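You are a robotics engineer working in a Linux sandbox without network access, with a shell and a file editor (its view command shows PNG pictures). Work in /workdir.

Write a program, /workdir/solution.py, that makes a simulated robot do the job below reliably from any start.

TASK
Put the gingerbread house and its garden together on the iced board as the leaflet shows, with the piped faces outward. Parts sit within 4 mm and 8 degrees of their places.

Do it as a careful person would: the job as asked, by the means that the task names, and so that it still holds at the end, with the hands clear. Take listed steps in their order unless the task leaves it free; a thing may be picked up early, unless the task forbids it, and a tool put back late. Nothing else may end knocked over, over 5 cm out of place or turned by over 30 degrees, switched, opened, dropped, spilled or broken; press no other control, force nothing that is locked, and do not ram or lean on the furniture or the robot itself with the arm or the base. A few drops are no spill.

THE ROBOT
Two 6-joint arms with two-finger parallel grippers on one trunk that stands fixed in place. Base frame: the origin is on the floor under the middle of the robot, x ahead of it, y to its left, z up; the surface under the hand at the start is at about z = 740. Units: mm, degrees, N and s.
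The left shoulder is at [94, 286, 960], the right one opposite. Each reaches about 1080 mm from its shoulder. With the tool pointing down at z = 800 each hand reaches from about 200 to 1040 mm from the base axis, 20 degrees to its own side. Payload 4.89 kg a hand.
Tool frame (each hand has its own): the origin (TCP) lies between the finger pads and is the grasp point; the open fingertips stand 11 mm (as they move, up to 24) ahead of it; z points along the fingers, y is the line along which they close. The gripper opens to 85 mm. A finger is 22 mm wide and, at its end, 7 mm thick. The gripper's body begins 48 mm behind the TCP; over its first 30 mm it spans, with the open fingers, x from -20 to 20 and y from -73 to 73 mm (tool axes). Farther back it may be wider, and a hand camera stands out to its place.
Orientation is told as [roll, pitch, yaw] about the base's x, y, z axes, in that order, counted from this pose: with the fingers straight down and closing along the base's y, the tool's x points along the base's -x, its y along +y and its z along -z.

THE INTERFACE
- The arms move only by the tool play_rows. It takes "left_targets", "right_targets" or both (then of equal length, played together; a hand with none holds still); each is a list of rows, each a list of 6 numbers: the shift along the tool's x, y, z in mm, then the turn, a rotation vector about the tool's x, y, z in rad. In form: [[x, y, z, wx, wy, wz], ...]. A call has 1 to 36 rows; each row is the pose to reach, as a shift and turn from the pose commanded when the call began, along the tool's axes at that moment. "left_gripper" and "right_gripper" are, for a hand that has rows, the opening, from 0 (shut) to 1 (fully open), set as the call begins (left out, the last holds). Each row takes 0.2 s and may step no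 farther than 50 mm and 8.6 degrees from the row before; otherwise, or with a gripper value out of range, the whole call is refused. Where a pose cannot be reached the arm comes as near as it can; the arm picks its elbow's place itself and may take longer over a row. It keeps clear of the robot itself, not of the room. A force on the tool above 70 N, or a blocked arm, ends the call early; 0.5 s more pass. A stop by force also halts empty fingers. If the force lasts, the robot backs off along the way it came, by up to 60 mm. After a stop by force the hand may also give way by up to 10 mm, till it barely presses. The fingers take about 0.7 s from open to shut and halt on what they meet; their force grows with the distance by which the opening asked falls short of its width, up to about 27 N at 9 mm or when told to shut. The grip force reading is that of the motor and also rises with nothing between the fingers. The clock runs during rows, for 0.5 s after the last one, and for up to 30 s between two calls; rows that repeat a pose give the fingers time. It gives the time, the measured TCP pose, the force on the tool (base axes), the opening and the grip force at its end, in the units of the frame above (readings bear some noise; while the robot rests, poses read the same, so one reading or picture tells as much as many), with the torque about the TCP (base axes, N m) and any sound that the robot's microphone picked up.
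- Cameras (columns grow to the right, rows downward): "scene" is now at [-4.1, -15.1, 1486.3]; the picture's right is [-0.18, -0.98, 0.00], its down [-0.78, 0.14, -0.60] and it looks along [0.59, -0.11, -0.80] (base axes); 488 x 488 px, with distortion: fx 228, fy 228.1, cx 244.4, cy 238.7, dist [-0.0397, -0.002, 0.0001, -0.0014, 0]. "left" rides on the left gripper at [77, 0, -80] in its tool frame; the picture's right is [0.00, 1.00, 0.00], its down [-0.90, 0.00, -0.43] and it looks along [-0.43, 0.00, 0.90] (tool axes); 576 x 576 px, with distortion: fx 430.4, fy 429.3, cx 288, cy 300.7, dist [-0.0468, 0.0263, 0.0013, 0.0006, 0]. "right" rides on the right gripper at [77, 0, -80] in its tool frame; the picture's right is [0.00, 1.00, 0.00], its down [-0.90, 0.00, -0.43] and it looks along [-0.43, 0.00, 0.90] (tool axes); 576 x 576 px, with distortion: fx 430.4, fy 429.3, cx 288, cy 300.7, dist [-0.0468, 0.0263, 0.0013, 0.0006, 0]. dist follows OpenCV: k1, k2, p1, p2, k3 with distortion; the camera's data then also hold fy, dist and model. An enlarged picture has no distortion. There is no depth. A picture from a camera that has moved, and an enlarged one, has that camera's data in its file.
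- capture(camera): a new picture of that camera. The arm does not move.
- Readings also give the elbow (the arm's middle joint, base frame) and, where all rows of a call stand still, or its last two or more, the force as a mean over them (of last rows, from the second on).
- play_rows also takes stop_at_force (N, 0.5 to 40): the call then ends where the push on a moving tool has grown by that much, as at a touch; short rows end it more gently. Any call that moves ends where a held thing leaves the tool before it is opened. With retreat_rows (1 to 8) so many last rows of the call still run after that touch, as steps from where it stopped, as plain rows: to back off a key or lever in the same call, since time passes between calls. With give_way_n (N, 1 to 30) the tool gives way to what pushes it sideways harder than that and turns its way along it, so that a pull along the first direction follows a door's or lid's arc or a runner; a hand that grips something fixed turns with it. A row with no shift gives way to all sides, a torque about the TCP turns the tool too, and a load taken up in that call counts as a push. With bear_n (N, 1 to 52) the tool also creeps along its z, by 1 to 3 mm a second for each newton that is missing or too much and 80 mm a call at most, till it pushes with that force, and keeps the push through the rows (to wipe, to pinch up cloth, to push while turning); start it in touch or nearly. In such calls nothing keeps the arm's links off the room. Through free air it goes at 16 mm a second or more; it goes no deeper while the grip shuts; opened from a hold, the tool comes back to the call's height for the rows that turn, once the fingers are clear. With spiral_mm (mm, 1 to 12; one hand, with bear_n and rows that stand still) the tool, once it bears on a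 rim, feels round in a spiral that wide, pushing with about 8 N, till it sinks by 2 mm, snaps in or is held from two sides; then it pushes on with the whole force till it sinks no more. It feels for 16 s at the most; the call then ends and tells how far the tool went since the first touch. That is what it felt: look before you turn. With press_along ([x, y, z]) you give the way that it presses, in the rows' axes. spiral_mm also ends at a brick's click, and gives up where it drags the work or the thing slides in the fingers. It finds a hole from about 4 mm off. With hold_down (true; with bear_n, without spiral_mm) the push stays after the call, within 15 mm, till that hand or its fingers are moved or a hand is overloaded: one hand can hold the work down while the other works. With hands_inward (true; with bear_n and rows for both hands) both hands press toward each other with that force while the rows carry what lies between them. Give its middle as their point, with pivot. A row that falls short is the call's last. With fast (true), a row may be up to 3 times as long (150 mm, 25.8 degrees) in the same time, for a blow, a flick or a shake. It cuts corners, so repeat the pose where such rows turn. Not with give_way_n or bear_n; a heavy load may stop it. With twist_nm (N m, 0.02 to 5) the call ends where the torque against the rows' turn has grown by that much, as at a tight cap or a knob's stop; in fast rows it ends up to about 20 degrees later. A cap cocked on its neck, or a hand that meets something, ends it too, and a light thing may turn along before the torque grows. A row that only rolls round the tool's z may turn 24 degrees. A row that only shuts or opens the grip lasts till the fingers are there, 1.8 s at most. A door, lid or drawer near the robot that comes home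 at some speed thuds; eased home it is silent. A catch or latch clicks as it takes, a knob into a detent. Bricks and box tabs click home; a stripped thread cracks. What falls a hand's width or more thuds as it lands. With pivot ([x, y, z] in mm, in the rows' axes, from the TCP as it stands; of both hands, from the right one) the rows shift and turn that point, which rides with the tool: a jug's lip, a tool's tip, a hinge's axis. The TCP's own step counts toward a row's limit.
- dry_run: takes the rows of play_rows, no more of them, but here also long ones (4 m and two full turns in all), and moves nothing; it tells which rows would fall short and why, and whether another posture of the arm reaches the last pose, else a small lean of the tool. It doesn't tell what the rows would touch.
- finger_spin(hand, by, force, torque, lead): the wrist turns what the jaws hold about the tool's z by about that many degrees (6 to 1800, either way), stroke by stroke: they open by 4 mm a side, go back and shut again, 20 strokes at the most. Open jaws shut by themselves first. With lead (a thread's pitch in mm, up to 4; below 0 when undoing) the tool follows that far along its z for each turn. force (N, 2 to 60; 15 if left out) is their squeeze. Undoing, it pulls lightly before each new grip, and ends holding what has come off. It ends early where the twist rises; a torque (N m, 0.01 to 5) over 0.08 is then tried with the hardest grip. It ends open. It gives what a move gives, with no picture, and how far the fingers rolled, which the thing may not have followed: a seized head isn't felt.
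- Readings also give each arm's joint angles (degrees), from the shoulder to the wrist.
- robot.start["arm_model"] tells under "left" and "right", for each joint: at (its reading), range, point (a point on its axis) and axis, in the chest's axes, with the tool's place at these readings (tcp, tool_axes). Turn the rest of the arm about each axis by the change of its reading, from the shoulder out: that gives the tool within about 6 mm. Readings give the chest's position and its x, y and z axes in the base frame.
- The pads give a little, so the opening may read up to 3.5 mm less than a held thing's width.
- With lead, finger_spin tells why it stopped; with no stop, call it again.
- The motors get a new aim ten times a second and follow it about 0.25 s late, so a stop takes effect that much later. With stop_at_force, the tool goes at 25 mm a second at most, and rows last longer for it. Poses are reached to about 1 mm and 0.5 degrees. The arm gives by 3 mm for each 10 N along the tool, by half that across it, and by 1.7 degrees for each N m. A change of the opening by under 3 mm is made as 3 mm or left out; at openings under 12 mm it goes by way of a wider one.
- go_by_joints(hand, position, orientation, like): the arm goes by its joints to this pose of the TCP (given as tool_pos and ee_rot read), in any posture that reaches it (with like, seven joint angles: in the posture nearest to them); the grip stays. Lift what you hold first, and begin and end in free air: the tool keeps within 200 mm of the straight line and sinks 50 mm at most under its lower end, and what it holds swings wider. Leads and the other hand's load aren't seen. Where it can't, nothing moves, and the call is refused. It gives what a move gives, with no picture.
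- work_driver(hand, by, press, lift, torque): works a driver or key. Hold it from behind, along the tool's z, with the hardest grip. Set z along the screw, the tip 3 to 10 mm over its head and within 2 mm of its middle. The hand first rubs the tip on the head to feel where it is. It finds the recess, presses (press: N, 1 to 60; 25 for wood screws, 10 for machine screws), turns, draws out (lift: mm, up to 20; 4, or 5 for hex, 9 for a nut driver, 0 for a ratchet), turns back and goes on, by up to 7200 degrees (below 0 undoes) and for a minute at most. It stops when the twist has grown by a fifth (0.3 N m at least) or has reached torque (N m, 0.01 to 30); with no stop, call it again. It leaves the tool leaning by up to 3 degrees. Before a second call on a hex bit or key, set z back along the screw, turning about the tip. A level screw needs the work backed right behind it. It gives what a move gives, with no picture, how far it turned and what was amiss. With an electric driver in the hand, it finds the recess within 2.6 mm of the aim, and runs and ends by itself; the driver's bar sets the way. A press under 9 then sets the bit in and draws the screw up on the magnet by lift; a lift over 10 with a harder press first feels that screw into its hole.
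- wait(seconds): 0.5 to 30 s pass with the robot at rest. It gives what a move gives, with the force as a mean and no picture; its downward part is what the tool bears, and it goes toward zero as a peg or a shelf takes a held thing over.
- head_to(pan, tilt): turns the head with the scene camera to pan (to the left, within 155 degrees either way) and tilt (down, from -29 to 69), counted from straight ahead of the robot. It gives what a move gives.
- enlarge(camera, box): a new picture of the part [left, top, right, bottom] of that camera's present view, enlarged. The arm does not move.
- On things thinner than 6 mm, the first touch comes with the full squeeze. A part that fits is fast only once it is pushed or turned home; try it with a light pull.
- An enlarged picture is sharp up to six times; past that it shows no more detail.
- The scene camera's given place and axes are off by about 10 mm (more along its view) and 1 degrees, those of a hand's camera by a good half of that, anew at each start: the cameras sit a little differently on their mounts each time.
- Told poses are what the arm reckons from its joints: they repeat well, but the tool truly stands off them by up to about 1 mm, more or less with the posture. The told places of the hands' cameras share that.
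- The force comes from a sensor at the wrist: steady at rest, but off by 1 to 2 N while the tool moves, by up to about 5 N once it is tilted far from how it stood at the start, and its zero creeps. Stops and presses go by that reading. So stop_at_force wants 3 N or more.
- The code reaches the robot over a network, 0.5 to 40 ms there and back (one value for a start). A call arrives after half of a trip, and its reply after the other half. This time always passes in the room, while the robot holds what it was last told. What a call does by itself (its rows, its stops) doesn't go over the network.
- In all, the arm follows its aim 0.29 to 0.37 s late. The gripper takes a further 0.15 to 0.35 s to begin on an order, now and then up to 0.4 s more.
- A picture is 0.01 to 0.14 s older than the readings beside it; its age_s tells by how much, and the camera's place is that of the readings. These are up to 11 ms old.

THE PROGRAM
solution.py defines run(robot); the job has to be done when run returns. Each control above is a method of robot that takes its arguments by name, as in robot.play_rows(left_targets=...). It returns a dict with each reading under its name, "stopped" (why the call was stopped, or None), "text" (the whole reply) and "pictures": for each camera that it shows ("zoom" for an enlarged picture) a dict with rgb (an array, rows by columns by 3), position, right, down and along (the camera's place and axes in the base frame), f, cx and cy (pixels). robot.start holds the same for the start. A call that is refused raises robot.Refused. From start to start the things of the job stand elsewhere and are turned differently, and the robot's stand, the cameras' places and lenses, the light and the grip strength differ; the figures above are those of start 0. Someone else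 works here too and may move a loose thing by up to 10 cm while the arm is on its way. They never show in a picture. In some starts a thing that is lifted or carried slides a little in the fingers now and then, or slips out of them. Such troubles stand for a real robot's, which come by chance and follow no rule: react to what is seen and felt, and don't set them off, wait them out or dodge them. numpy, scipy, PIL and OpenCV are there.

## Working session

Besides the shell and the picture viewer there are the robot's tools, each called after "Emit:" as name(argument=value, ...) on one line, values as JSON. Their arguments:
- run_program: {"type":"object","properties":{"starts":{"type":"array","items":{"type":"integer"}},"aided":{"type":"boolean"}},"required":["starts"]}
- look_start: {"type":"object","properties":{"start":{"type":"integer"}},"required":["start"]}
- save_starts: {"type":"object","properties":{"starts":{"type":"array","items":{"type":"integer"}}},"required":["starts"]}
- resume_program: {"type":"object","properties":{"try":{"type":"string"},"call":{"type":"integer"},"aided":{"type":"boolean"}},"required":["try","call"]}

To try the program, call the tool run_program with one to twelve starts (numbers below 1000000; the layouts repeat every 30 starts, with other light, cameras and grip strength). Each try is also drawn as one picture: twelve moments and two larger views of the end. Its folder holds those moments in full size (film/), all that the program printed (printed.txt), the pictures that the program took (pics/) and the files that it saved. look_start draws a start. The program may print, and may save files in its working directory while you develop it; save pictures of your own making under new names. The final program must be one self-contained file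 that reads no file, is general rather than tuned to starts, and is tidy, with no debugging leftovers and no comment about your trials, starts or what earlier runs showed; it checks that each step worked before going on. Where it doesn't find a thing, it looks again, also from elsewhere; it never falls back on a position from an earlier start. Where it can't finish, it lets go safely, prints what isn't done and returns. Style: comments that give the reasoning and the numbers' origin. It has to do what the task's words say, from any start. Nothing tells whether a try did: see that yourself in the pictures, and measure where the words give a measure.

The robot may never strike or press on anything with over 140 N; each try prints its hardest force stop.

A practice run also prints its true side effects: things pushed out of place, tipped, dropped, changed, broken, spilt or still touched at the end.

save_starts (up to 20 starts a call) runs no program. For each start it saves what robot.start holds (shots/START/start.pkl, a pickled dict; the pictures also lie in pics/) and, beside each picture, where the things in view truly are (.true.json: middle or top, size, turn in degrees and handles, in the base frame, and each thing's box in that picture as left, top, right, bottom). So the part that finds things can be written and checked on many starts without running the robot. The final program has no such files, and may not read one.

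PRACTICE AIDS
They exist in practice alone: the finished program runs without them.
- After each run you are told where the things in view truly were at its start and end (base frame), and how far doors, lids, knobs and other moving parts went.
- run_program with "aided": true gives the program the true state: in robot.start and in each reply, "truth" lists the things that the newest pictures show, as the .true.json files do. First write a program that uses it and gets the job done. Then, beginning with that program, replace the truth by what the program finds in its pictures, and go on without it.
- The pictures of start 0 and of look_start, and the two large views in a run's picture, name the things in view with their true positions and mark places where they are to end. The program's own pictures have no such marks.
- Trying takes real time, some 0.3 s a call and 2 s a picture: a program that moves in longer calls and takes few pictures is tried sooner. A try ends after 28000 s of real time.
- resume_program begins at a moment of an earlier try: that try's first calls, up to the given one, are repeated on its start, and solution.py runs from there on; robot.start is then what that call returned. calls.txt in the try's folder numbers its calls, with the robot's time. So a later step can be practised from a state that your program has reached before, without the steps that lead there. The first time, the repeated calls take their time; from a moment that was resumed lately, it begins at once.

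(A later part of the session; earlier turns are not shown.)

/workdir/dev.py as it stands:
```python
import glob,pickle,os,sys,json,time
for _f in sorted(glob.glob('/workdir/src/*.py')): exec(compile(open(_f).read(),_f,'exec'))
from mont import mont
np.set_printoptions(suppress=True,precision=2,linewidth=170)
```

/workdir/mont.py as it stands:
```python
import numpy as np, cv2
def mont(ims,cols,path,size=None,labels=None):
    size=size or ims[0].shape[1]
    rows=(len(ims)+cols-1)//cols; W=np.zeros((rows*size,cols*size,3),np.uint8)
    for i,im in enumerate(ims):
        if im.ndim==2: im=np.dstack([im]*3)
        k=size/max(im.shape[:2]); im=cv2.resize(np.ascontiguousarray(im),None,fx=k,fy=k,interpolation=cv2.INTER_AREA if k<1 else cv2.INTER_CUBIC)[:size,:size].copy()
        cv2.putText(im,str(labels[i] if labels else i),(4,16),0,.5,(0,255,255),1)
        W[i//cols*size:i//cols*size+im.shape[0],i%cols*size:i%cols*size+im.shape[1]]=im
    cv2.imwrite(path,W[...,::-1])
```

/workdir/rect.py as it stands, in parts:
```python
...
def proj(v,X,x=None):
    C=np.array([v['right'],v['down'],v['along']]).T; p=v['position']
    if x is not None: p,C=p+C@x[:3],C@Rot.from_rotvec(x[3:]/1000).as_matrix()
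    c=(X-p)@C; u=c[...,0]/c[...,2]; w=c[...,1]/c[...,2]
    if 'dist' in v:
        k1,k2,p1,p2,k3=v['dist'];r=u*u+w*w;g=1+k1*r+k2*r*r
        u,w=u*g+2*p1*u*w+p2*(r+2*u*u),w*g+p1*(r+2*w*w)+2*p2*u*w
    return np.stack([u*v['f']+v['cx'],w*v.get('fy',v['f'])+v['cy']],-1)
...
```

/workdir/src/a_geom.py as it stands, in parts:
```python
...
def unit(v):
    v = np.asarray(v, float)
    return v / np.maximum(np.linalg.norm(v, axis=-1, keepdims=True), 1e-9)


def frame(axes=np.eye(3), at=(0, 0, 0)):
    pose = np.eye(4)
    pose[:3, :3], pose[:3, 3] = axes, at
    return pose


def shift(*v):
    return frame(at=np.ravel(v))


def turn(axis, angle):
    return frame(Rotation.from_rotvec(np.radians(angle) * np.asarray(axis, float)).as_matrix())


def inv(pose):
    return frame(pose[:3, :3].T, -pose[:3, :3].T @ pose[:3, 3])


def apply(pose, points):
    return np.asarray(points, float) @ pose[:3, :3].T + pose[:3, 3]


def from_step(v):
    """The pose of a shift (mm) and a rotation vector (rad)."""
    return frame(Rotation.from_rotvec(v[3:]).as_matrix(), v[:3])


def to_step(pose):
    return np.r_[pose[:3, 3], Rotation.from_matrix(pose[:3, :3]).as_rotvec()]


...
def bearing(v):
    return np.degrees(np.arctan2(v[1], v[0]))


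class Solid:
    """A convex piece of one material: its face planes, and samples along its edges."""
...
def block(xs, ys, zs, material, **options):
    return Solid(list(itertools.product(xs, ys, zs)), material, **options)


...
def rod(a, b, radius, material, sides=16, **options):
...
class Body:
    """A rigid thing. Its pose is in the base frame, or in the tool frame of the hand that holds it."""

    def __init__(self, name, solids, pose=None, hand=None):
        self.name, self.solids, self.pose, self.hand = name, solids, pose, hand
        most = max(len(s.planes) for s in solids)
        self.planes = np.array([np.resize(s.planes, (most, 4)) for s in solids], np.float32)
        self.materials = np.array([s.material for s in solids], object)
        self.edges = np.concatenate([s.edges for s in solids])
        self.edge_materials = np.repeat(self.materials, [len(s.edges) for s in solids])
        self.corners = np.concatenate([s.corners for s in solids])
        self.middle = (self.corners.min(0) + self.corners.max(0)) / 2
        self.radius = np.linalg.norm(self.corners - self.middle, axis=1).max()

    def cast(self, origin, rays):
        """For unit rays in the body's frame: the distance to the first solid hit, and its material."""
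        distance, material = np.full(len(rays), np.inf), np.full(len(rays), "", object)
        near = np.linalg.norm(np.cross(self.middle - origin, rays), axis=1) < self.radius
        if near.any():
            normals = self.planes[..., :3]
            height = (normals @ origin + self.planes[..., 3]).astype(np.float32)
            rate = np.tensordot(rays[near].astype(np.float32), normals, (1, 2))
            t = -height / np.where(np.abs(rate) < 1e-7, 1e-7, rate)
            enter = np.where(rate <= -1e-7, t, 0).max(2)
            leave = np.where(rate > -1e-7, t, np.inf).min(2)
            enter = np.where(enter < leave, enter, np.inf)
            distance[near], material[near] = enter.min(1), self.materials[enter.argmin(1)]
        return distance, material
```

View /workdir/pics/a.png

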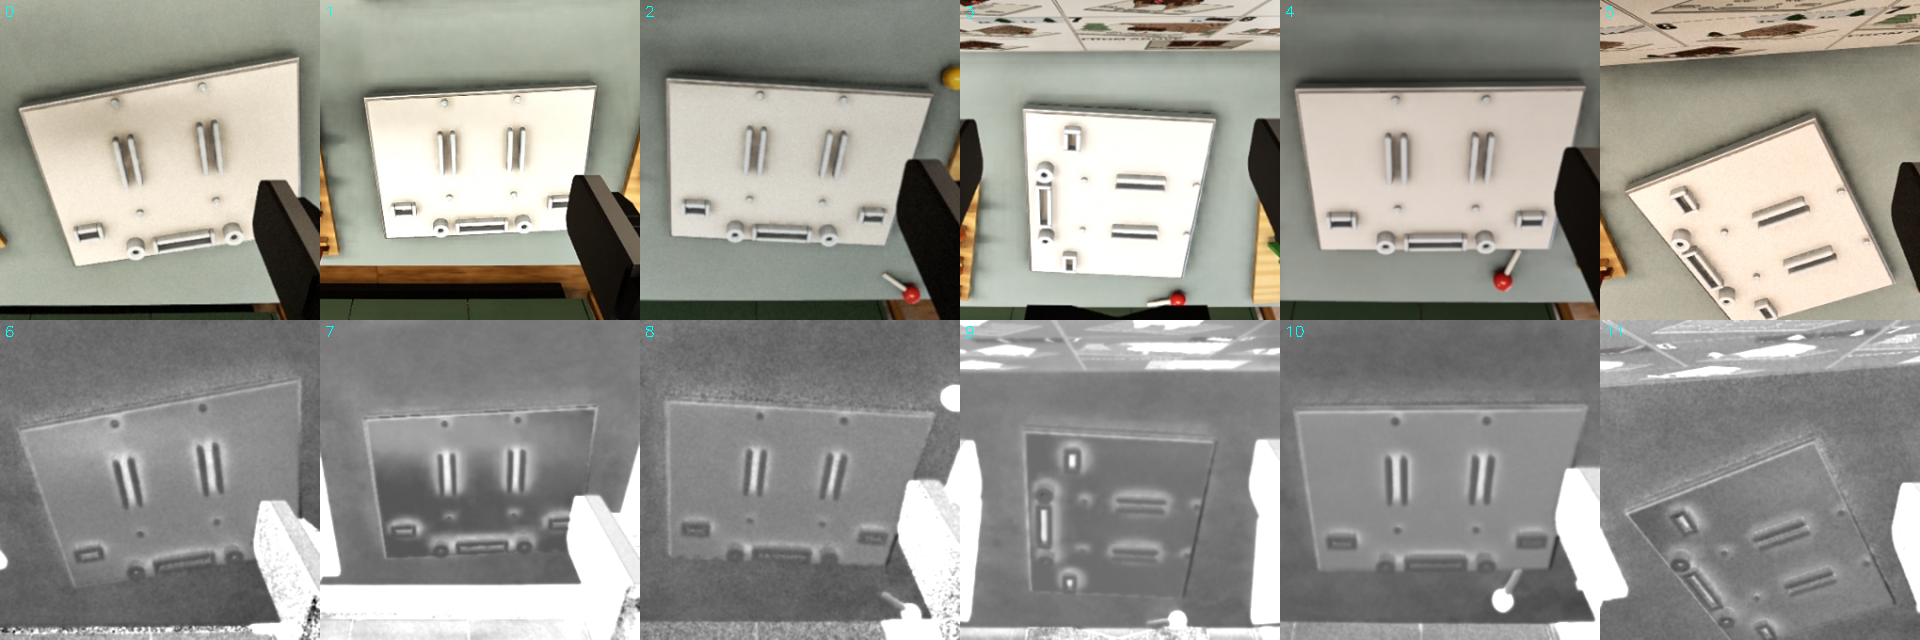

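```bash
cd /workdir; python3 - <<'E'
s=open('src/a_geom.py').read()
s=s.replace('''    """A rigid thing. Its pose is in the base frame, or in the tool frame of the hand that holds it."""

    def __init__(self, name, solids, pose=None, hand=None):''','''    """A rigid thing. Its pose is in the base frame, or in the tool frame of the hand that holds it.

    Marks are thin solids that only lend their outlines to the fit and hide nothing.
    """

    def __init__(self, name, solids, marks=(), pose=None, hand=None):''')
s=s.replace('''        self.edges = np.concatenate([s.edges for s in solids])
        self.edge_materials = np.repeat(self.materials, [len(s.edges) for s in solids])
''','''        drawn = [*solids, *marks]
        self.edges = np.concatenate([s.edges for s in drawn])
        self.edge_materials = np.repeat([s.material for s in drawn], [len(s.edges) for s in drawn])
''')
s=s.replace("self.materials = np.array([s.material for s in solids], object)","self.materials = np.array([s.material for s in solids], \"U8\")").replace('np.full(len(rays), "", object)','np.full(len(rays), "", "U8")')
open('src/a_geom.py','w').write(s)
E
cat > cal2.py <<'E'
from dev import *
from scipy.optimize import least_squares
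def piped(a,b,w,z0,h):
    a,b=np.array([*a,0.]),np.array([*b,0.]);u=np.cross(Z,unit(b-a));r=w/2
    prof=[(-r,z0),(r,z0)]+[(r*np.cos(t),z0+h-r+r*np.sin(t)) for t in np.radians(np.arange(0,181,22.5))]
    s=Solid([e+u*x+Z*z for e in(a,b) for x,z in prof],'icing',3)
    s.edges=s.edges[(np.abs(s.edges[:,1]@unit(b-a))>.99)&(s.edges[:,0,2]>z0+1)]
    return s
B0=dict(zd=10,zf=12,sx=127.5,sy=102.5,gx=40,gy=31,gp=7.1,gw=6,gh=11,bd=66,bh=7,br=4,tx=100,ty=-50,tl=13.5,tp=6.6,tw=5,th=9,fy=-82,fl=31.5,lx=53,ly=-82,lr=10,hr=3.3,hz=28)
def board(P):
    g=type('P',(),P); S=[block((-130,130),(-105,105),(0,g.zd),'drum',fitted=False),block((-g.sx,g.sx),(-g.sy,g.sy),(g.zd,g.zf),'sheet',fitted=False)]
    M=[block((-130,130),(-105,105),(g.zd-.02,g.zd),'bright',spacing=6),block((-g.sx,g.sx),(-g.sy,g.sy),(g.zf-.02,g.zf),'bright',spacing=6)]
    def box(x,y,l):
        return [piped((x-l+5,y+s*g.tp),(x+l-5,y+s*g.tp),g.tw,g.zf,g.th) for s in(-1,1)]+[piped((x+s*l,y-6),(x+s*l,y+6),g.tw,g.zf,g.th) for s in(-1,1)]
    for s in(-1,1):
        S+=[piped((s*g.gx+k*g.gp,g.gy-26),(s*g.gx+k*g.gp,g.gy+26),g.gw,g.zf,g.gh) for k in(-1,1)]
        S+=[rod((s*g.gx,g.gy+k*g.bd,g.zf),(s*g.gx,g.gy+k*g.bd,g.zf+g.bh),g.br,'icing',12) for k in(-1,1)]
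        S+=box(s*g.tx,g.ty,g.tl)
        S+=[rod((s*g.lx,g.ly,g.zf),(s*g.lx,g.ly,g.hz-.1),g.lr,'icing',fitted=False)]
        M+=[rod((s*g.lx,g.ly,29.98),(s*g.lx,g.ly,30),g.lr,'mark',24),rod((s*g.lx,g.ly,g.hz-.02),(s*g.lx,g.ly,g.hz),g.hr,'hole',24)]
    S+=box(0,g.fy,g.fl)
    return S,M
E
cat > src/c_vision.py <<'E'


# -------------------------------------------------------------------- vision
# Things are found by laying their models' outlines on the edges in the pictures.


def ratio(a, b):
    return (a - b) / (a + b + 12.0)  # the 12 keeps grain in dark places from counting as colour


# For each material: a picture feature that is higher on it than beside it, and the least step that counts.
CUES = {
    "biscuit": (lambda c: ratio(c[..., 0], c[..., 1]), 0.07),
    "green": (lambda c: ratio(c[..., 1], c[..., 0]), 0.07),
    "wood": (lambda c: ratio(c[..., 0], c[..., 2]), 0.08),
    "bright": (lambda c: np.log(c.mean(-1) + 12), 0.04),
    "hole": (lambda c: -np.log(c.mean(-1) + 12), 0.1),
    "finger": (lambda c: -np.log(c.mean(-1) + 12), 0.3),
}


class Shot:
    """One picture, freed of distortion, with the places of its camera and of both tools."""

    def __init__(self, camera, picture, tools):
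        self.camera, self.tools = camera, tools
        axes = np.array([picture["right"], picture["down"], picture["along"]], float).T
        self.told = frame(Rotation.from_matrix(axes).as_matrix(), picture["position"])
        self.f, self.centre = picture["f"], np.array([picture["cx"], picture["cy"]], float)
        rgb = np.ascontiguousarray(picture["rgb"])
        if "dist" in picture:
            lens = np.array([[self.f, 0, picture["cx"]], [0, picture["fy"], picture["cy"]], [0, 0, 1]])
            pinhole = lens.copy()
            pinhole[1, 1] = self.f
            rgb = cv2.undistort(rgb, lens, np.asarray(picture["dist"], float), None, pinhole)
        self.rgb = cv2.GaussianBlur(rgb.astype(np.float32), (0, 0), 0.7)
        self.size = np.array(rgb.shape[1::-1])

    def pixels(self, points):
        """Pixels of points given in the camera's frame."""
        return points[..., :2] / np.maximum(points[..., 2:], 1.0) * self.f + self.centre

    def rays(self, pixels):
        flat = (np.asarray(pixels, float) - self.centre) / self.f
        return unit(np.concatenate([flat, np.ones_like(flat[..., :1])], -1))

    def shows(self, pixels, margin=0):
        return np.all((pixels >= margin) & (pixels <= self.size - 1 - margin), -1)

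    def colours(self, pixels):
        """Colours at an array (rows, columns, 2) of pixels."""
        at = pixels.astype(np.float32)
        return cv2.remap(self.rgb, at[..., 0], at[..., 1], cv2.INTER_CUBIC, borderMode=cv2.BORDER_REPLICATE).clip(0)


class Sight:
    """What the cameras can tell about the bodies, given each camera's error on its mount."""

    def __init__(self):
        self.mounts = {camera: np.eye(4) for camera in ("scene", "left", "right")}
        self.bodies = []

    def eye(self, shot):
        return shot.told @ self.mounts[shot.camera]

    def seen_from(self, shot, body):
        """The body's pose in the camera's frame."""
        return inv(self.eye(shot)) @ (shot.tools[body.hand] @ body.pose if body.hand else body.pose)

    def cast(self, shot, rays, without=()):
        distance, material = np.full(len(rays), np.inf), np.full(len(rays), "", "U8")
        for body in self.bodies:
            if body not in without:
                back = inv(self.seen_from(shot, body))
                d, m = body.cast(back[:3, 3], rays @ back[:3, :3].T)
                material, distance = np.where(d < distance, m, material), np.minimum(d, distance)
        return distance, material

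    def outline(self, shot, body):
        """The visible samples of a body's outline: points on the body, outward picture normals, materials."""
        pose = self.seen_from(shot, body)
        points = apply(pose, body.edges[:, 0])
        along, first, second = np.moveaxis(body.edges[:, 1:] @ pose[:3, :3].T, 1, 0)
        sight = unit(points)
        keep = (np.sum(first * sight, 1) * np.sum(second * sight, 1) < 0) & (points[:, 2] > 20)
        keep &= (np.abs(np.sum(along * sight, 1)) < 0.97) & shot.shows(shot.pixels(points), 6)
        points, along, sight, material = points[keep], along[keep], sight[keep], body.edge_materials[keep]
        across = np.cross(along, sight)
        across *= np.sign(np.sum(across * (first + second)[keep], 1))[:, None]
        normals, pixels = unit(across[:, :2]), shot.pixels(points)
        depth = np.linalg.norm(points, axis=1)
        probes = np.concatenate([pixels + normals * offset for offset in (-2, 0, 3)])
        distance, hit = (a.reshape(3, -1) for a in self.cast(shot, shot.rays(probes)))
        # The edge must not be hidden, nor lie against more of its own material (a joint between two pieces).
        clear = (distance[1] > depth - 1.5) & ((distance[0] > depth - 12) | (hit[0] == material))
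        clear &= (distance[2] > depth - 6) & (hit[2] != material)
        return body.edges[keep, 0][clear], normals[clear], material[clear]

    def match(self, shot, body, reach):
        """For the outline's samples: the pixel of the matching edge within `reach` pixels, and whether there is one."""
        points, normals, material = self.outline(shot, body)
        pixels = shot.pixels(apply(self.seen_from(shot, body), points))
        if not len(points):
            return points, normals, pixels, np.zeros(0, bool)
        offsets = np.arange(-reach - 3, reach + 3.1, 0.5)
        line = pixels[:, None] + normals[:, None] * offsets[:, None]
        beside = normals[:, None, ::-1] * (1, -1)
        profile = np.mean([shot.colours(line + beside * k) for k in (-1, 0, 1)], 0)
        slope = np.linalg.norm(profile[:, 7:-5] - profile[:, 5:-7], axis=2)
        score = np.where(slope > 4, slope, 0)
        for name, (feature, least) in CUES.items():
            rows = material == name
            if rows.any():
                value = feature(profile[rows])
                step = (value[:, :-12] + value[:, 2:-10] - value[:, 10:-2] - value[:, 12:]) / 2
                score[rows] = np.where(step > least, np.sqrt(score[rows]) * np.minimum(step, 4 * least), 0)
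        offsets = offsets[6:-6]
        peak = np.zeros_like(score, bool)
        peak[:, 1:-1] = (slope[:, 1:-1] >= slope[:, :-2]) & (slope[:, 1:-1] > slope[:, 2:])
        score = score * peak * np.exp(-0.5 * (offsets / reach) ** 2) * shot.shows(line[:, 6:-6], 3)
        best = score.argmax(1).clip(1, len(offsets) - 2)
        before, top, after = (slope[np.arange(len(best)), best + k] for k in (-1, 0, 1))
        fine = offsets[best] + 0.25 * (before - after) / np.minimum(before - 2 * top + after, -1e-6)
        found = score.max(1) > 0
        return points, normals, pixels + normals * np.where(found, fine, 0)[:, None], found

    def fit(self, pairs, free, reaches=(12, 8, 5, 3, 2)):
        """Move bodies and camera mounts until the outlines lie on the edges.

        `pairs` lists (shot, body). `free` maps a body or a camera's name to the spread expected along and
        about its own three axes (0 holds it). Returns, per body, the share of its outline that was matched.
        """
        keys = list(free)
        spread = np.concatenate([np.r_[free[k][:3], np.radians(free[k][3:])] for k in keys])
        prior = [self.mounts[k] if isinstance(k, str) else k.pose for k in keys]
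        state = np.zeros(len(spread))
        shares = {}
        for reach in reaches:
            matches = [self.match(shot, body, reach) for shot, body in pairs]
            for _ in range(4):
                normal, pull = np.eye(len(state)), -state / np.maximum(spread, 1e-12)
                shares = {body: [] for _, body in pairs}
                for (shot, body), (points, normals, targets, found) in zip(pairs, matches):
                    pose = self.seen_from(shot, body)
                    seen = apply(pose, points)
                    miss = np.sum((targets - shot.pixels(seen)) * normals, 1)
                    shares[body] += list(found & (np.abs(miss) < 1.5))
                    slope = np.c_[normals, -np.sum(normals * seen[:, :2], 1) / seen[:, 2]] * shot.f / seen[:, 2:]
                    own = slope @ pose[:3, :3]
                    rows = np.zeros((len(points), len(state)))
                    for key, part in ((body, np.c_[own, np.cross(points, own)]),
                                      (shot.camera, -np.c_[slope, np.cross(seen, slope)])):
                        if key in free:
                            rows[:, 6 * keys.index(key):6 * keys.index(key) + 6] = part
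                    rows *= spread
                    # Neighbouring samples err alike, so each counts as if it were off by 2 pixels.
                    weight = found / (1 + (miss / max(0.7, reach / 4)) ** 2) / 2.0 ** 2
                    normal += rows.T @ (rows * weight[:, None])
                    pull += rows.T @ (weight * miss)
                state += spread * np.linalg.solve(normal, pull)
                for i, key in enumerate(keys):
                    moved = prior[i] @ from_step(state[6 * i:6 * i + 6])
                    if isinstance(key, str):
                        self.mounts[key] = moved
                    else:
                        key.pose = moved
        return {body: np.sum(hits) / max(len(hits), 12) for body, hits in shares.items()}
E
cat >> dev.py <<'E'
def draw(sight,shot,bodies=None,scale=2,reach=2,gam=.8):
    im=cv2.resize((255*(shot.rgb.clip(0,255)/255)**gam).astype('u1'),None,fx=scale,fy=scale,interpolation=cv2.INTER_CUBIC)
    for b in bodies or sight.bodies:
        if b.pose is None or not len(b.edges): continue
        p,n,t,f=sight.match(shot,b,reach);px=shot.pixels(apply(sight.seen_from(shot,b),p))
        for a,ok in zip(px,f):
            c=tuple(int(v) for v in ((a+.5)*scale-.5)*16);cv2.circle(im,c,16,(0,255,255) if ok else (255,0,255),-1,cv2.LINE_AA,4)
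    return im
def oldshots(path):
    return [Shot(v['hand'],v,{v['hand']:frame(v['R'],v['p'])}) for v in pickle.load(open(path,'rb'))]
E
cat >> cal2.py <<'E'
if __name__=='__main__':
    SH=oldshots('runs/007_start0/views.pkl');S=Sight();x=pickle.load(open('cal1.pkl','rb'));S.mounts['right']=from_step(np.r_[x[:3],x[3:]/1000])
    b=Body('board',*board(B0),pose=shift(709,-69,740)@turn(Z,101));S.bodies=[b]
    t=time.time()
    print(S.fit([(s,b) for s in SH[:35:5]],{b:(5,5,0,0,0,2),'right':(8,8,8,1,1,1)}),time.time()-t)
    print(to_step(S.mounts['right'])*[1,1,1,57.3,57.3,57.3],b.pose[:3,3],bearing(b.pose[:,0]))
    print(S.fit([(s,b) for i,s in enumerate(SH[:35]) if i%5],{b:(5,5,0,0,0,2),'right':(8,8,8,1,1,1)},(5,3,3)),time.time()-t)
    print(to_step(S.mounts['right'])*[1,1,1,57.3,57.3,57.3],b.pose[:3,3],bearing(b.pose[:,0]))
    mont([draw(S,SH[i],reach=3) for i in(3,11,26,27,33,21)],3,'pics/a.png',640)
E
python3 cal2.py
```

```text
{<dev.Body object at 0x7fc4d57f6e40>: np.float64(0.6244787834191807)} 0.5212721824645996
[ 3.16  1.04 -8.32  0.27  0.11  0.65] [709.46 -69.43 740.  ] 100.54070777181256
{<dev.Body object at 0x7fc4d57f6e40>: np.float64(0.43030998851894375)} 0.9009668827056885
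[ 2.74  1.78 -8.85  0.45  0.17  0.56] [709.55 -69.4  740.  ] 100.64826446619726
```

View /workdir/pics/a.png

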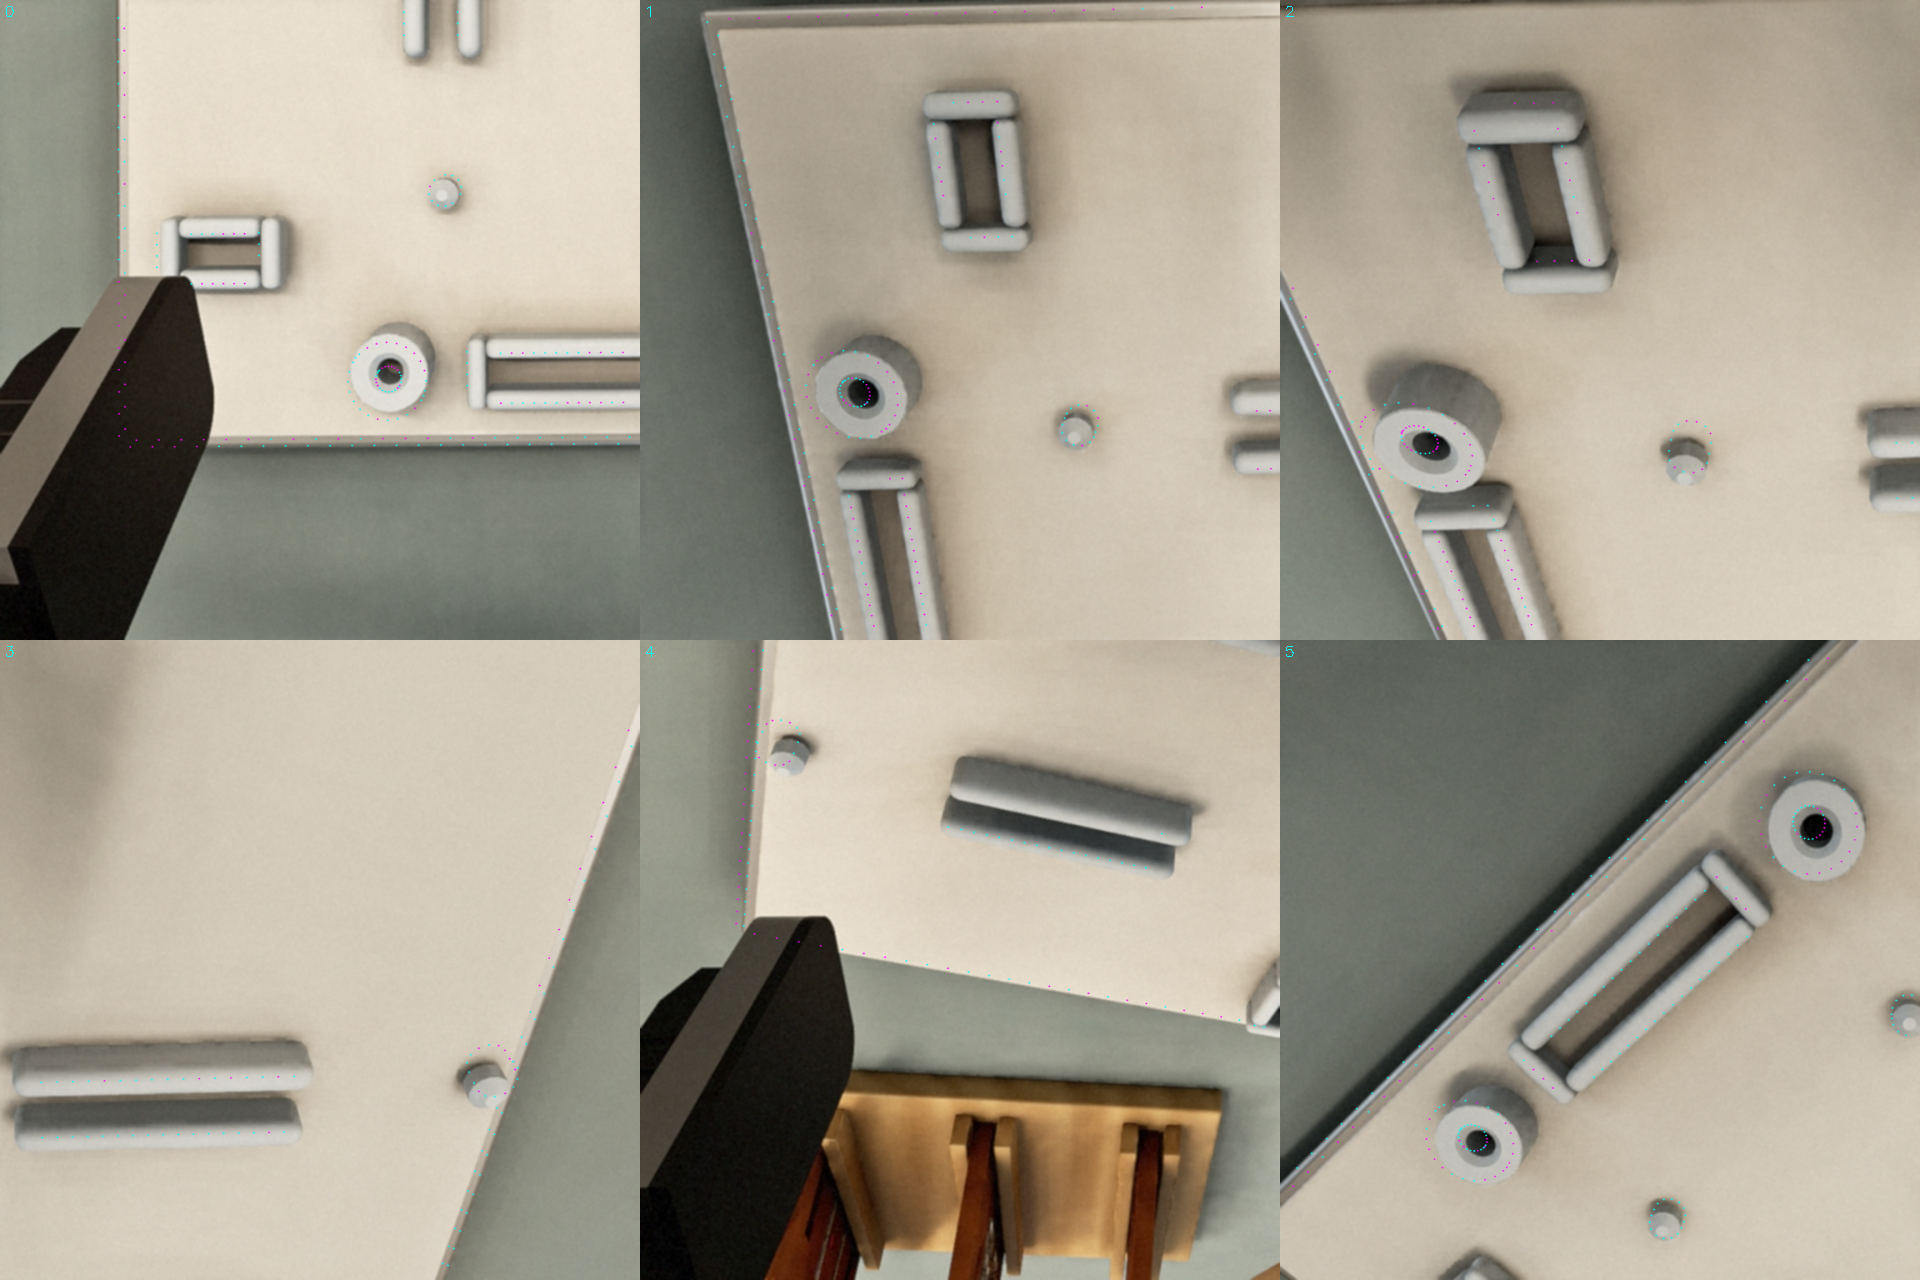

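```bash
cd /workdir; cat > geofit.py <<'E'
from dev import *
from scipy.spatial import cKDTree
def geofit(S,shots,makers,P,names,free,reaches,sig=2.0,pershot=0.0):
    """makers: {body: fn(P)->(solids,marks)}; names: params to fit; free: pose dofs as in Sight.fit"""
    P0=dict(P)
    for reach in reaches:
        for b,f in makers.items(): b.__init__(b.name,*f(P),pose=b.pose,hand=b.hand)
        D={}
        for b,f in makers.items():
            key=lambda e:np.c_[e[:,0],abs(e[:,1])*.3,(e[:,2]+e[:,3])*.3]
            D[b]=[]
            for n in names:
                Q=dict(P);Q[n]+=.002;c=Body('',*f(Q));d,i=cKDTree(key(c.edges)).query(key(b.edges))
                D[b].append(np.where(d[:,None]<.01,(c.edges[i,0]-b.edges[:,0])/.002,0))
            D[b]=np.array(D[b])
        keys=list(free);spread=np.concatenate([np.r_[free[k][:3],np.radians(free[k][3:])] for k in keys]+[np.full(len(names),sig)])
        A=[];r=[];w=[]
        for shot in shots:
            for b in makers:
                if b.hand and b.hand!=shot.camera and b.hand not in shot.tools: continue
                pts,nr,tg,found=S.match(shot,b,reach)
                if not len(pts): continue
                pose=S.seen_from(shot,b);seen=apply(pose,pts);miss=np.sum((tg-shot.pixels(seen))*nr,1)
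                slope=np.c_[nr,-np.sum(nr*seen[:,:2],1)/seen[:,2]]*shot.f/seen[:,2:];own=slope@pose[:3,:3]
                rows=np.zeros((len(pts),len(spread)))
                for key,part in((b,np.c_[own,np.cross(pts,own)]),(shot.camera,-np.c_[slope,np.cross(seen,slope)])):
                    if key in free: rows[:,6*keys.index(key):6*keys.index(key)+6]=part
                i=cKDTree(b.edges[:,0]).query(pts)[1]
                if names: rows[:,6*len(keys):]=np.einsum('knc,nc->nk',D[b][:,i],own)
                A.append(rows[found]*spread);r.append(miss[found])
        A=np.concatenate(A);r=np.concatenate(r);x=np.zeros(len(spread));x0=np.zeros(len(spread));x0[6*len(keys):]=[(P0[n]-P[n])/sig for n in names]
        for it in range(6):
            w=1/(1+((r-A@x)/max(.8,reach/4))**2)/4
            H=A.T@(A*w[:,None])+np.eye(len(x));x=np.linalg.solve(H,A.T@(w*r)+x0)
        res=r-A@x;x=x*spread
        for i,k in enumerate(keys):
            if isinstance(k,str): S.mounts[k]=S.mounts[k]@from_step(x[6*i:6*i+6])
            else: k.pose=k.pose@from_step(x[6*i:6*i+6])
        for n,v in zip(names,x[6*len(keys):]): P[n]+=v
    for b,f in makers.items(): b.__init__(b.name,*f(P),pose=b.pose,hand=b.hand)
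    sd=(np.sqrt(np.diag(np.linalg.inv(H)))*spread)[6*len(keys):]
    print('n',len(r),'med',np.median(abs(res)).round(2),' '.join(f'{n}={P[n]:.2f}({s:.2f})' for n,s in zip(names,sd)))
    for k in keys: print('  ',k if isinstance(k,str) else k.name,to_step(S.mounts[k] if isinstance(k,str) else k.pose)*[1,1,1,57.3,57.3,57.3])
def roughfingers(h):
    return Body('f',[block((-13,13),(s*41,s*75),(-60,13),'x',fitted=False) for s in(-1,1)],pose=np.eye(4),hand=h)
E
cat > cal3.py <<'E'
from geofit import *
from cal2 import board,B0
SH=oldshots('runs/007_start0/views.pkl');S=Sight();S.mounts['right']=from_step(np.r_[3,1,-8.5,np.radians([.3,.1,.6])])
P=dict(B0,zd=12,zf=14,gh=10,th=8,bh=5,ly=-81,fy=-82)
b=Body('board',*board(P),pose=shift(709,-69,740)@turn(Z,101));S.bodies=[b,roughfingers('right')]
Z_=[s for i,s in enumerate(SH[:35]) if i%5]
geofit(S,Z_,{b:board},P,list(P),{b:(5,5,0,0,0,2),'right':(8,8,8,1,1,1)},(10,8,8,6,6,5,4,3,3,3),sig=1)
pickle.dump((P,S.mounts,b.pose),open('cal3.pkl','wb'))
mont([draw(S,SH[i],reach=3,scale=1) for i in(3,11,26,27,33,21)],3,'pics/a.png',576)
E
python3 cal3.py
```

```text
n 3893 med 0.45 zd=13.24(0.10) zf=13.57(0.09) sx=129.55(0.07) sy=104.90(0.05) gx=40.29(0.03) gy=30.74(0.06) gp=7.14(0.03) gw=5.33(0.11) gh=12.67(0.12) bd=66.73(0.06) bh=8.19(0.18) br=3.12(0.05) tx=100.49(0.14) ty=-49.97(0.09) tl=14.01(0.13) tp=7.04(0.04) tw=8.68(0.24) th=4.87(0.17) fy=-83.56(0.10) fl=30.91(0.20) lx=53.40(0.04) ly=-80.12(0.05) lr=10.04(0.04) hr=3.42(0.03) hz=28.70(0.09)
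   board [710.7  -69.43 740.     0.     0.   100.74]
   right [  1.69  -1.03 -12.47  -0.13   0.32   0.5 ]
```

View /workdir/pics/a.png

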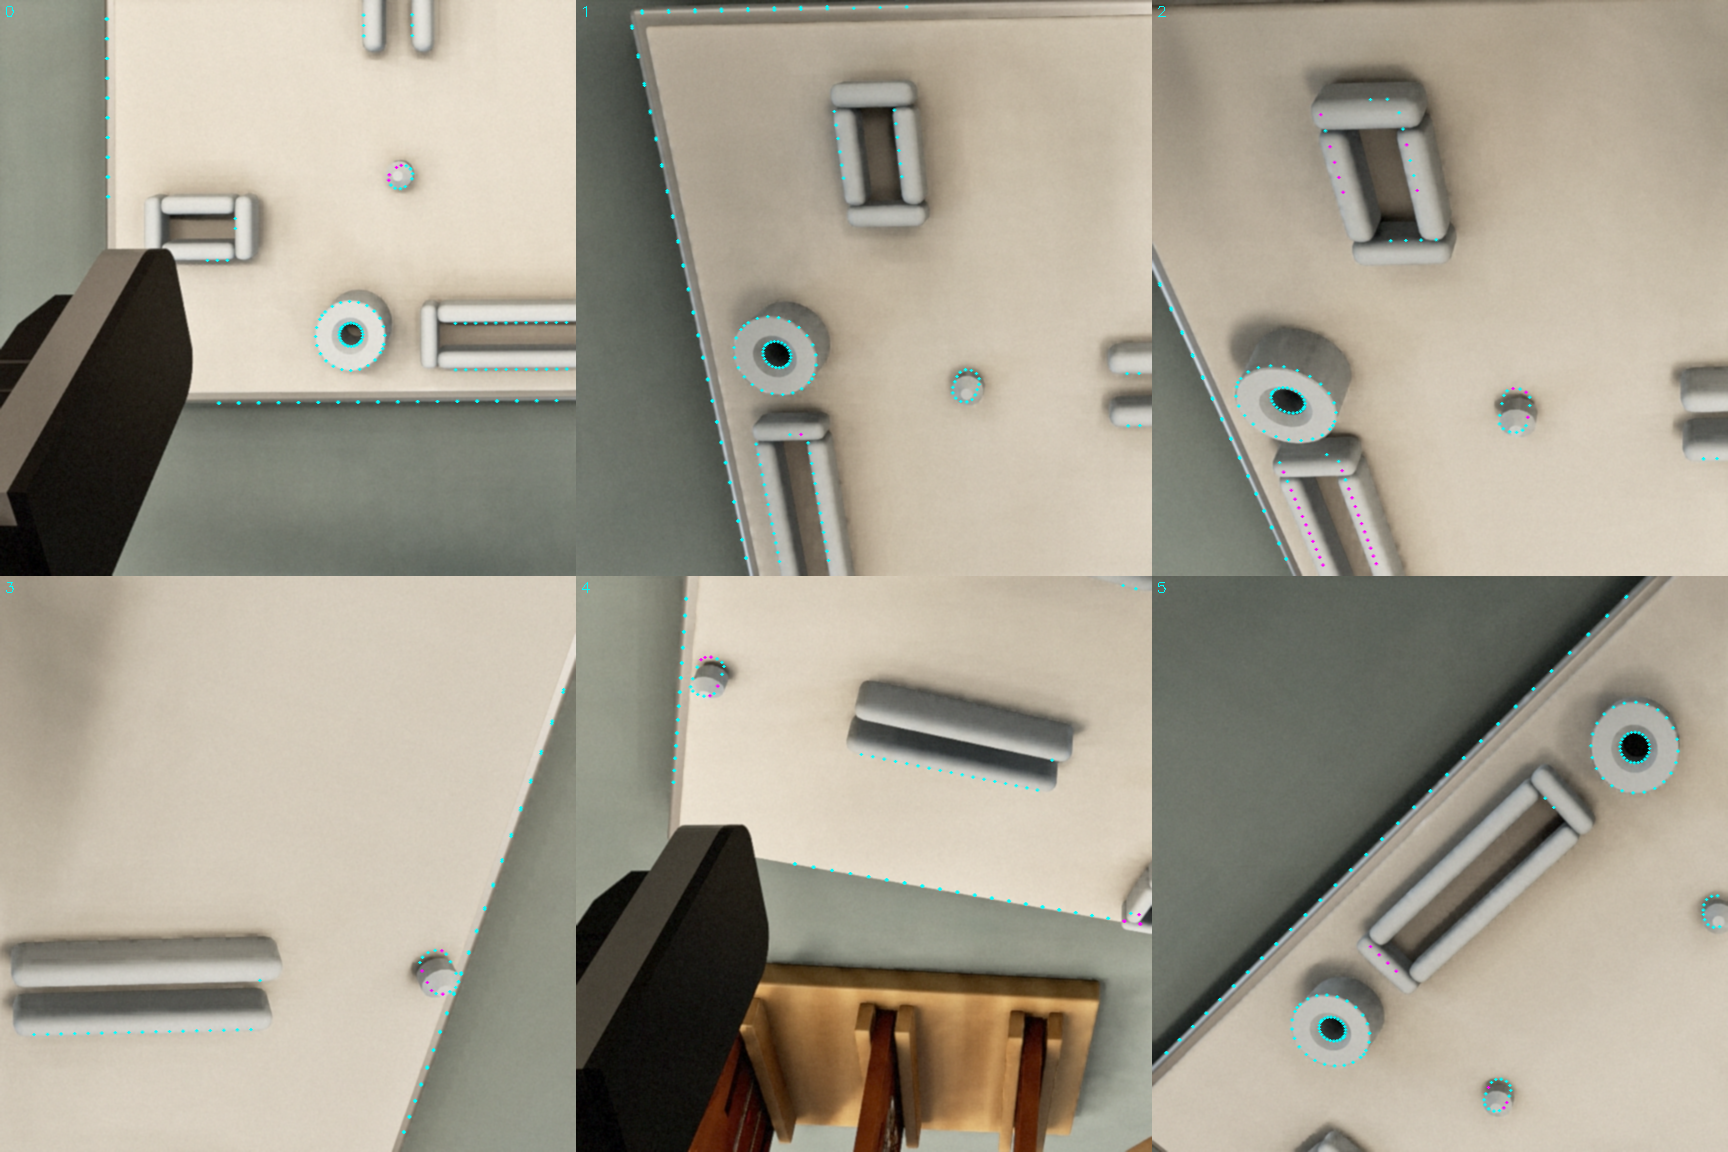

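```bash
cd /workdir; sed -i 's/&(s.edges\[:,0,2\]>z0+1)\]/]/' cal2.py; cat > cal3.py <<'E'
from geofit import *
from cal2 import board,B0
SH=oldshots('runs/007_start0/views.pkl');S=Sight();S.mounts['right']=from_step(np.r_[1.7,-1,-10.5,np.radians([-.13,.3,.5])])
P=dict(B0,zd=12,zf=12.5,sx=128,sy=103,gh=13,th=8,bh=5,ly=-80,fy=-82,tp=6.6,gy=30)
b=Body('board',*board(P),pose=shift(709.7,-69.4,740)@turn(Z,100.7));S.bodies=[b,roughfingers('right')]
Z_=[s for i,s in enumerate(SH[:35]) if i%5]
fr={b:(5,5,0,0,0,2),'right':(8,8,8,1,1,1)}
geofit(S,Z_,{b:board},P,['zd','lx','ly','hz'],fr,(8,6,4,3),sig=1)
geofit(S,Z_,{b:board},P,list(P),fr,(5,4,3,3,3,3,2,2),sig=1)
pickle.dump((P,S.mounts,b.pose),open('cal3.pkl','wb'))
mont([draw(S,SH[i],reach=3,scale=1) for i in(3,11,26,27,33,21)],3,'pics/a.png',576)
E
python3 cal3.py
```

```text
n 4120 med 0.88 zd=8.70(0.12) lx=52.72(0.04) ly=-79.82(0.04) hz=28.12(0.08)
   board [709.93 -69.61 740.     0.     0.   101.21]
   right [ 1.03 -0.59 -8.61 -0.    0.43  0.08]
n 3650 med 0.45 zd=7.65(0.33) zf=13.66(0.08) sx=128.53(0.08) sy=103.42(0.06) gx=39.99(0.03) gy=29.96(0.06) gp=7.12(0.02) gw=5.25(0.07) gh=12.47(0.11) bd=65.80(0.06) bh=7.44(0.18) br=3.70(0.05) tx=99.82(0.09) ty=-49.26(0.07) tl=13.56(0.07) tp=6.83(0.03) tw=4.98(0.07) th=7.48(0.12) fy=-81.96(0.07) fl=31.56(0.11) lx=53.01(0.04) ly=-80.12(0.07) lr=9.97(0.03) hr=3.39(0.03) hz=28.53(0.09)
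   board [710.1  -69.53 740.     0.     0.   100.79]
   right [  1.44  -1.2  -10.24  -0.16   0.36   0.46]
```

View /workdir/pics/a.png

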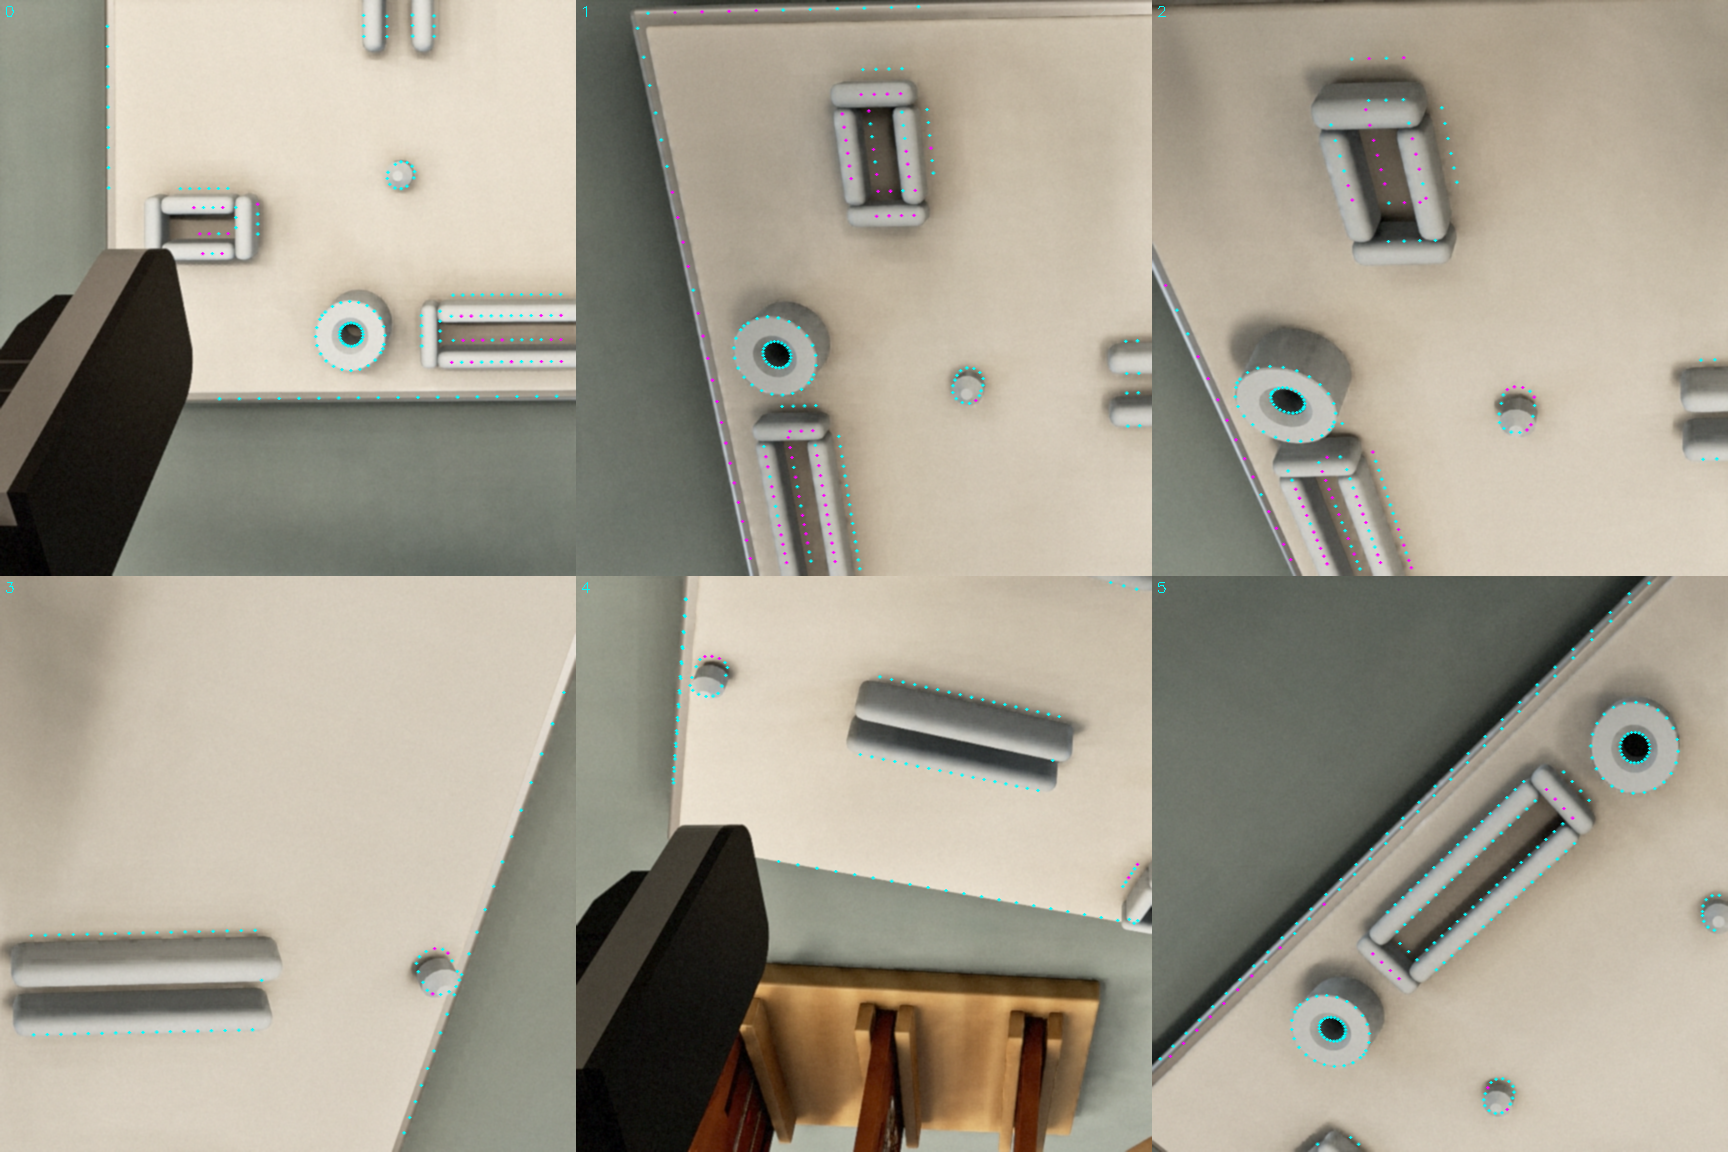

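```bash
cd /workdir; cat > cal3.py <<'E'
from geofit import *
from cal2 import board,B0
SH=oldshots('runs/007_start0/views.pkl')
Z_=[s for i,s in enumerate(SH[:35]) if i%5]
for zf,zd,th in((14,12,11),(15,14,10),(16,15,10),(16,12,10)):
    S=Sight();S.mounts['right']=from_step(np.r_[1.44,-1.2,-10.2,np.radians([-.16,.36,.46])])
    P=dict(B0,zd=zd,zf=zf,sx=128,sy=103,gh=26.5-zf,th=th,bh=21-zf,ly=-80,fy=-82,tp=6.6,gy=30,hz=28.5)
    b=Body('board',*board(P),pose=shift(710.1,-69.5,740)@turn(Z,100.8));S.bodies=[b,roughfingers('right')]
    fr={b:(5,5,0,0,0,2),'right':(8,8,8,1,1,1)}
    geofit(S,Z_,{b:board},P,list(P),fr,(6,5,4,3,3,3,3,2,2),sig=1)
    pickle.dump((P,S.mounts,b.pose),open(f'cal3_{zf}_{zd}.pkl','wb'))
E
python3 cal3.py
```

```text
n 4358 med 0.4 zd=12.93(0.13) zf=14.00(0.08) sx=129.33(0.07) sy=104.61(0.06) gx=40.27(0.03) gy=30.65(0.05) gp=7.19(0.02) gw=5.34(0.07) gh=12.18(0.10) bd=65.72(0.06) bh=8.01(0.15) br=3.89(0.04) tx=100.26(0.08) ty=-50.36(0.06) tl=14.39(0.06) tp=6.72(0.03) tw=3.64(0.07) th=12.49(0.12) fy=-82.59(0.05) fl=31.74(0.09) lx=53.37(0.04) ly=-80.04(0.05) lr=10.02(0.03) hr=3.42(0.03) hz=28.67(0.09)
   board [710.72 -69.4  740.     0.     0.   100.83]
   right [  1.47  -1.11 -12.28  -0.14   0.36   0.41]
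n 4374 med 0.43 zd=12.88(0.14) zf=15.22(0.08) sx=128.74(0.08) sy=104.02(0.06) gx=40.29(0.03) gy=30.65(0.05) gp=7.14(0.02) gw=5.25(0.07) gh=11.02(0.10) bd=65.65(0.05) bh=6.74(0.16) br=3.96(0.04) tx=100.10(0.08) ty=-50.08(0.06) tl=14.39(0.07) tp=6.73(0.02) tw=4.05(0.07) th=11.40(0.11) fy=-82.40(0.05) fl=31.54(0.09) lx=53.41(0.04) ly=-80.07(0.06) lr=10.03(0.04) hr=3.42(0.03) hz=28.62(0.09)
   board [710.74 -69.39 740.     0.     0.   100.85]
   right [  1.29  -1.55 -12.29  -0.23   0.39   0.41]
n 4375 med 0.43 zd=12.92(0.14) zf=15.39(0.08) sx=128.64(0.08) sy=103.97(0.06) gx=40.30(0.03) gy=30.66(0.05) gp=7.14(0.02) gw=5.29(0.07) gh=10.82(0.10) bd=65.67(0.05) bh=6.47(0.16) br=4.00(0.04) tx=100.09(0.08) ty=-50.05(0.06) tl=14.41(0.07) tp=6.74(0.02) tw=4.10(0.07) th=11.28(0.11) fy=-82.38(0.05) fl=31.47(0.09) lx=53.41(0.04) ly=-80.07(0.06) lr=10.03(0.04) hr=3.42(0.03) hz=28.63(0.09)
   board [710.74 -69.38 740.     0.     0.   100.87]
   right [  1.28  -1.49 -12.33  -0.21   0.4    0.39]
n 4300 med 0.44 zd=12.75(0.14) zf=15.36(0.08) sx=128.65(0.08) sy=103.96(0.06) gx=40.30(0.03) gy=30.65(0.05) gp=7.14(0.02) gw=5.28(0.07) gh=10.83(0.11) bd=65.66(0.05) bh=6.48(0.16) br=4.00(0.04) tx=100.09(0.08) ty=-50.05(0.06) tl=14.41(0.07) tp=6.74(0.02) tw=4.10(0.07) th=11.30(0.11) fy=-82.38(0.06) fl=31.46(0.09) lx=53.41(0.04) ly=-80.07(0.06) lr=10.03(0.04) hr=3.42(0.03) hz=28.62(0.09)
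   board [710.73 -69.38 740.     0.     0.   100.86]
   right [  1.25  -1.53 -12.29  -0.22   0.4    0.39]
```

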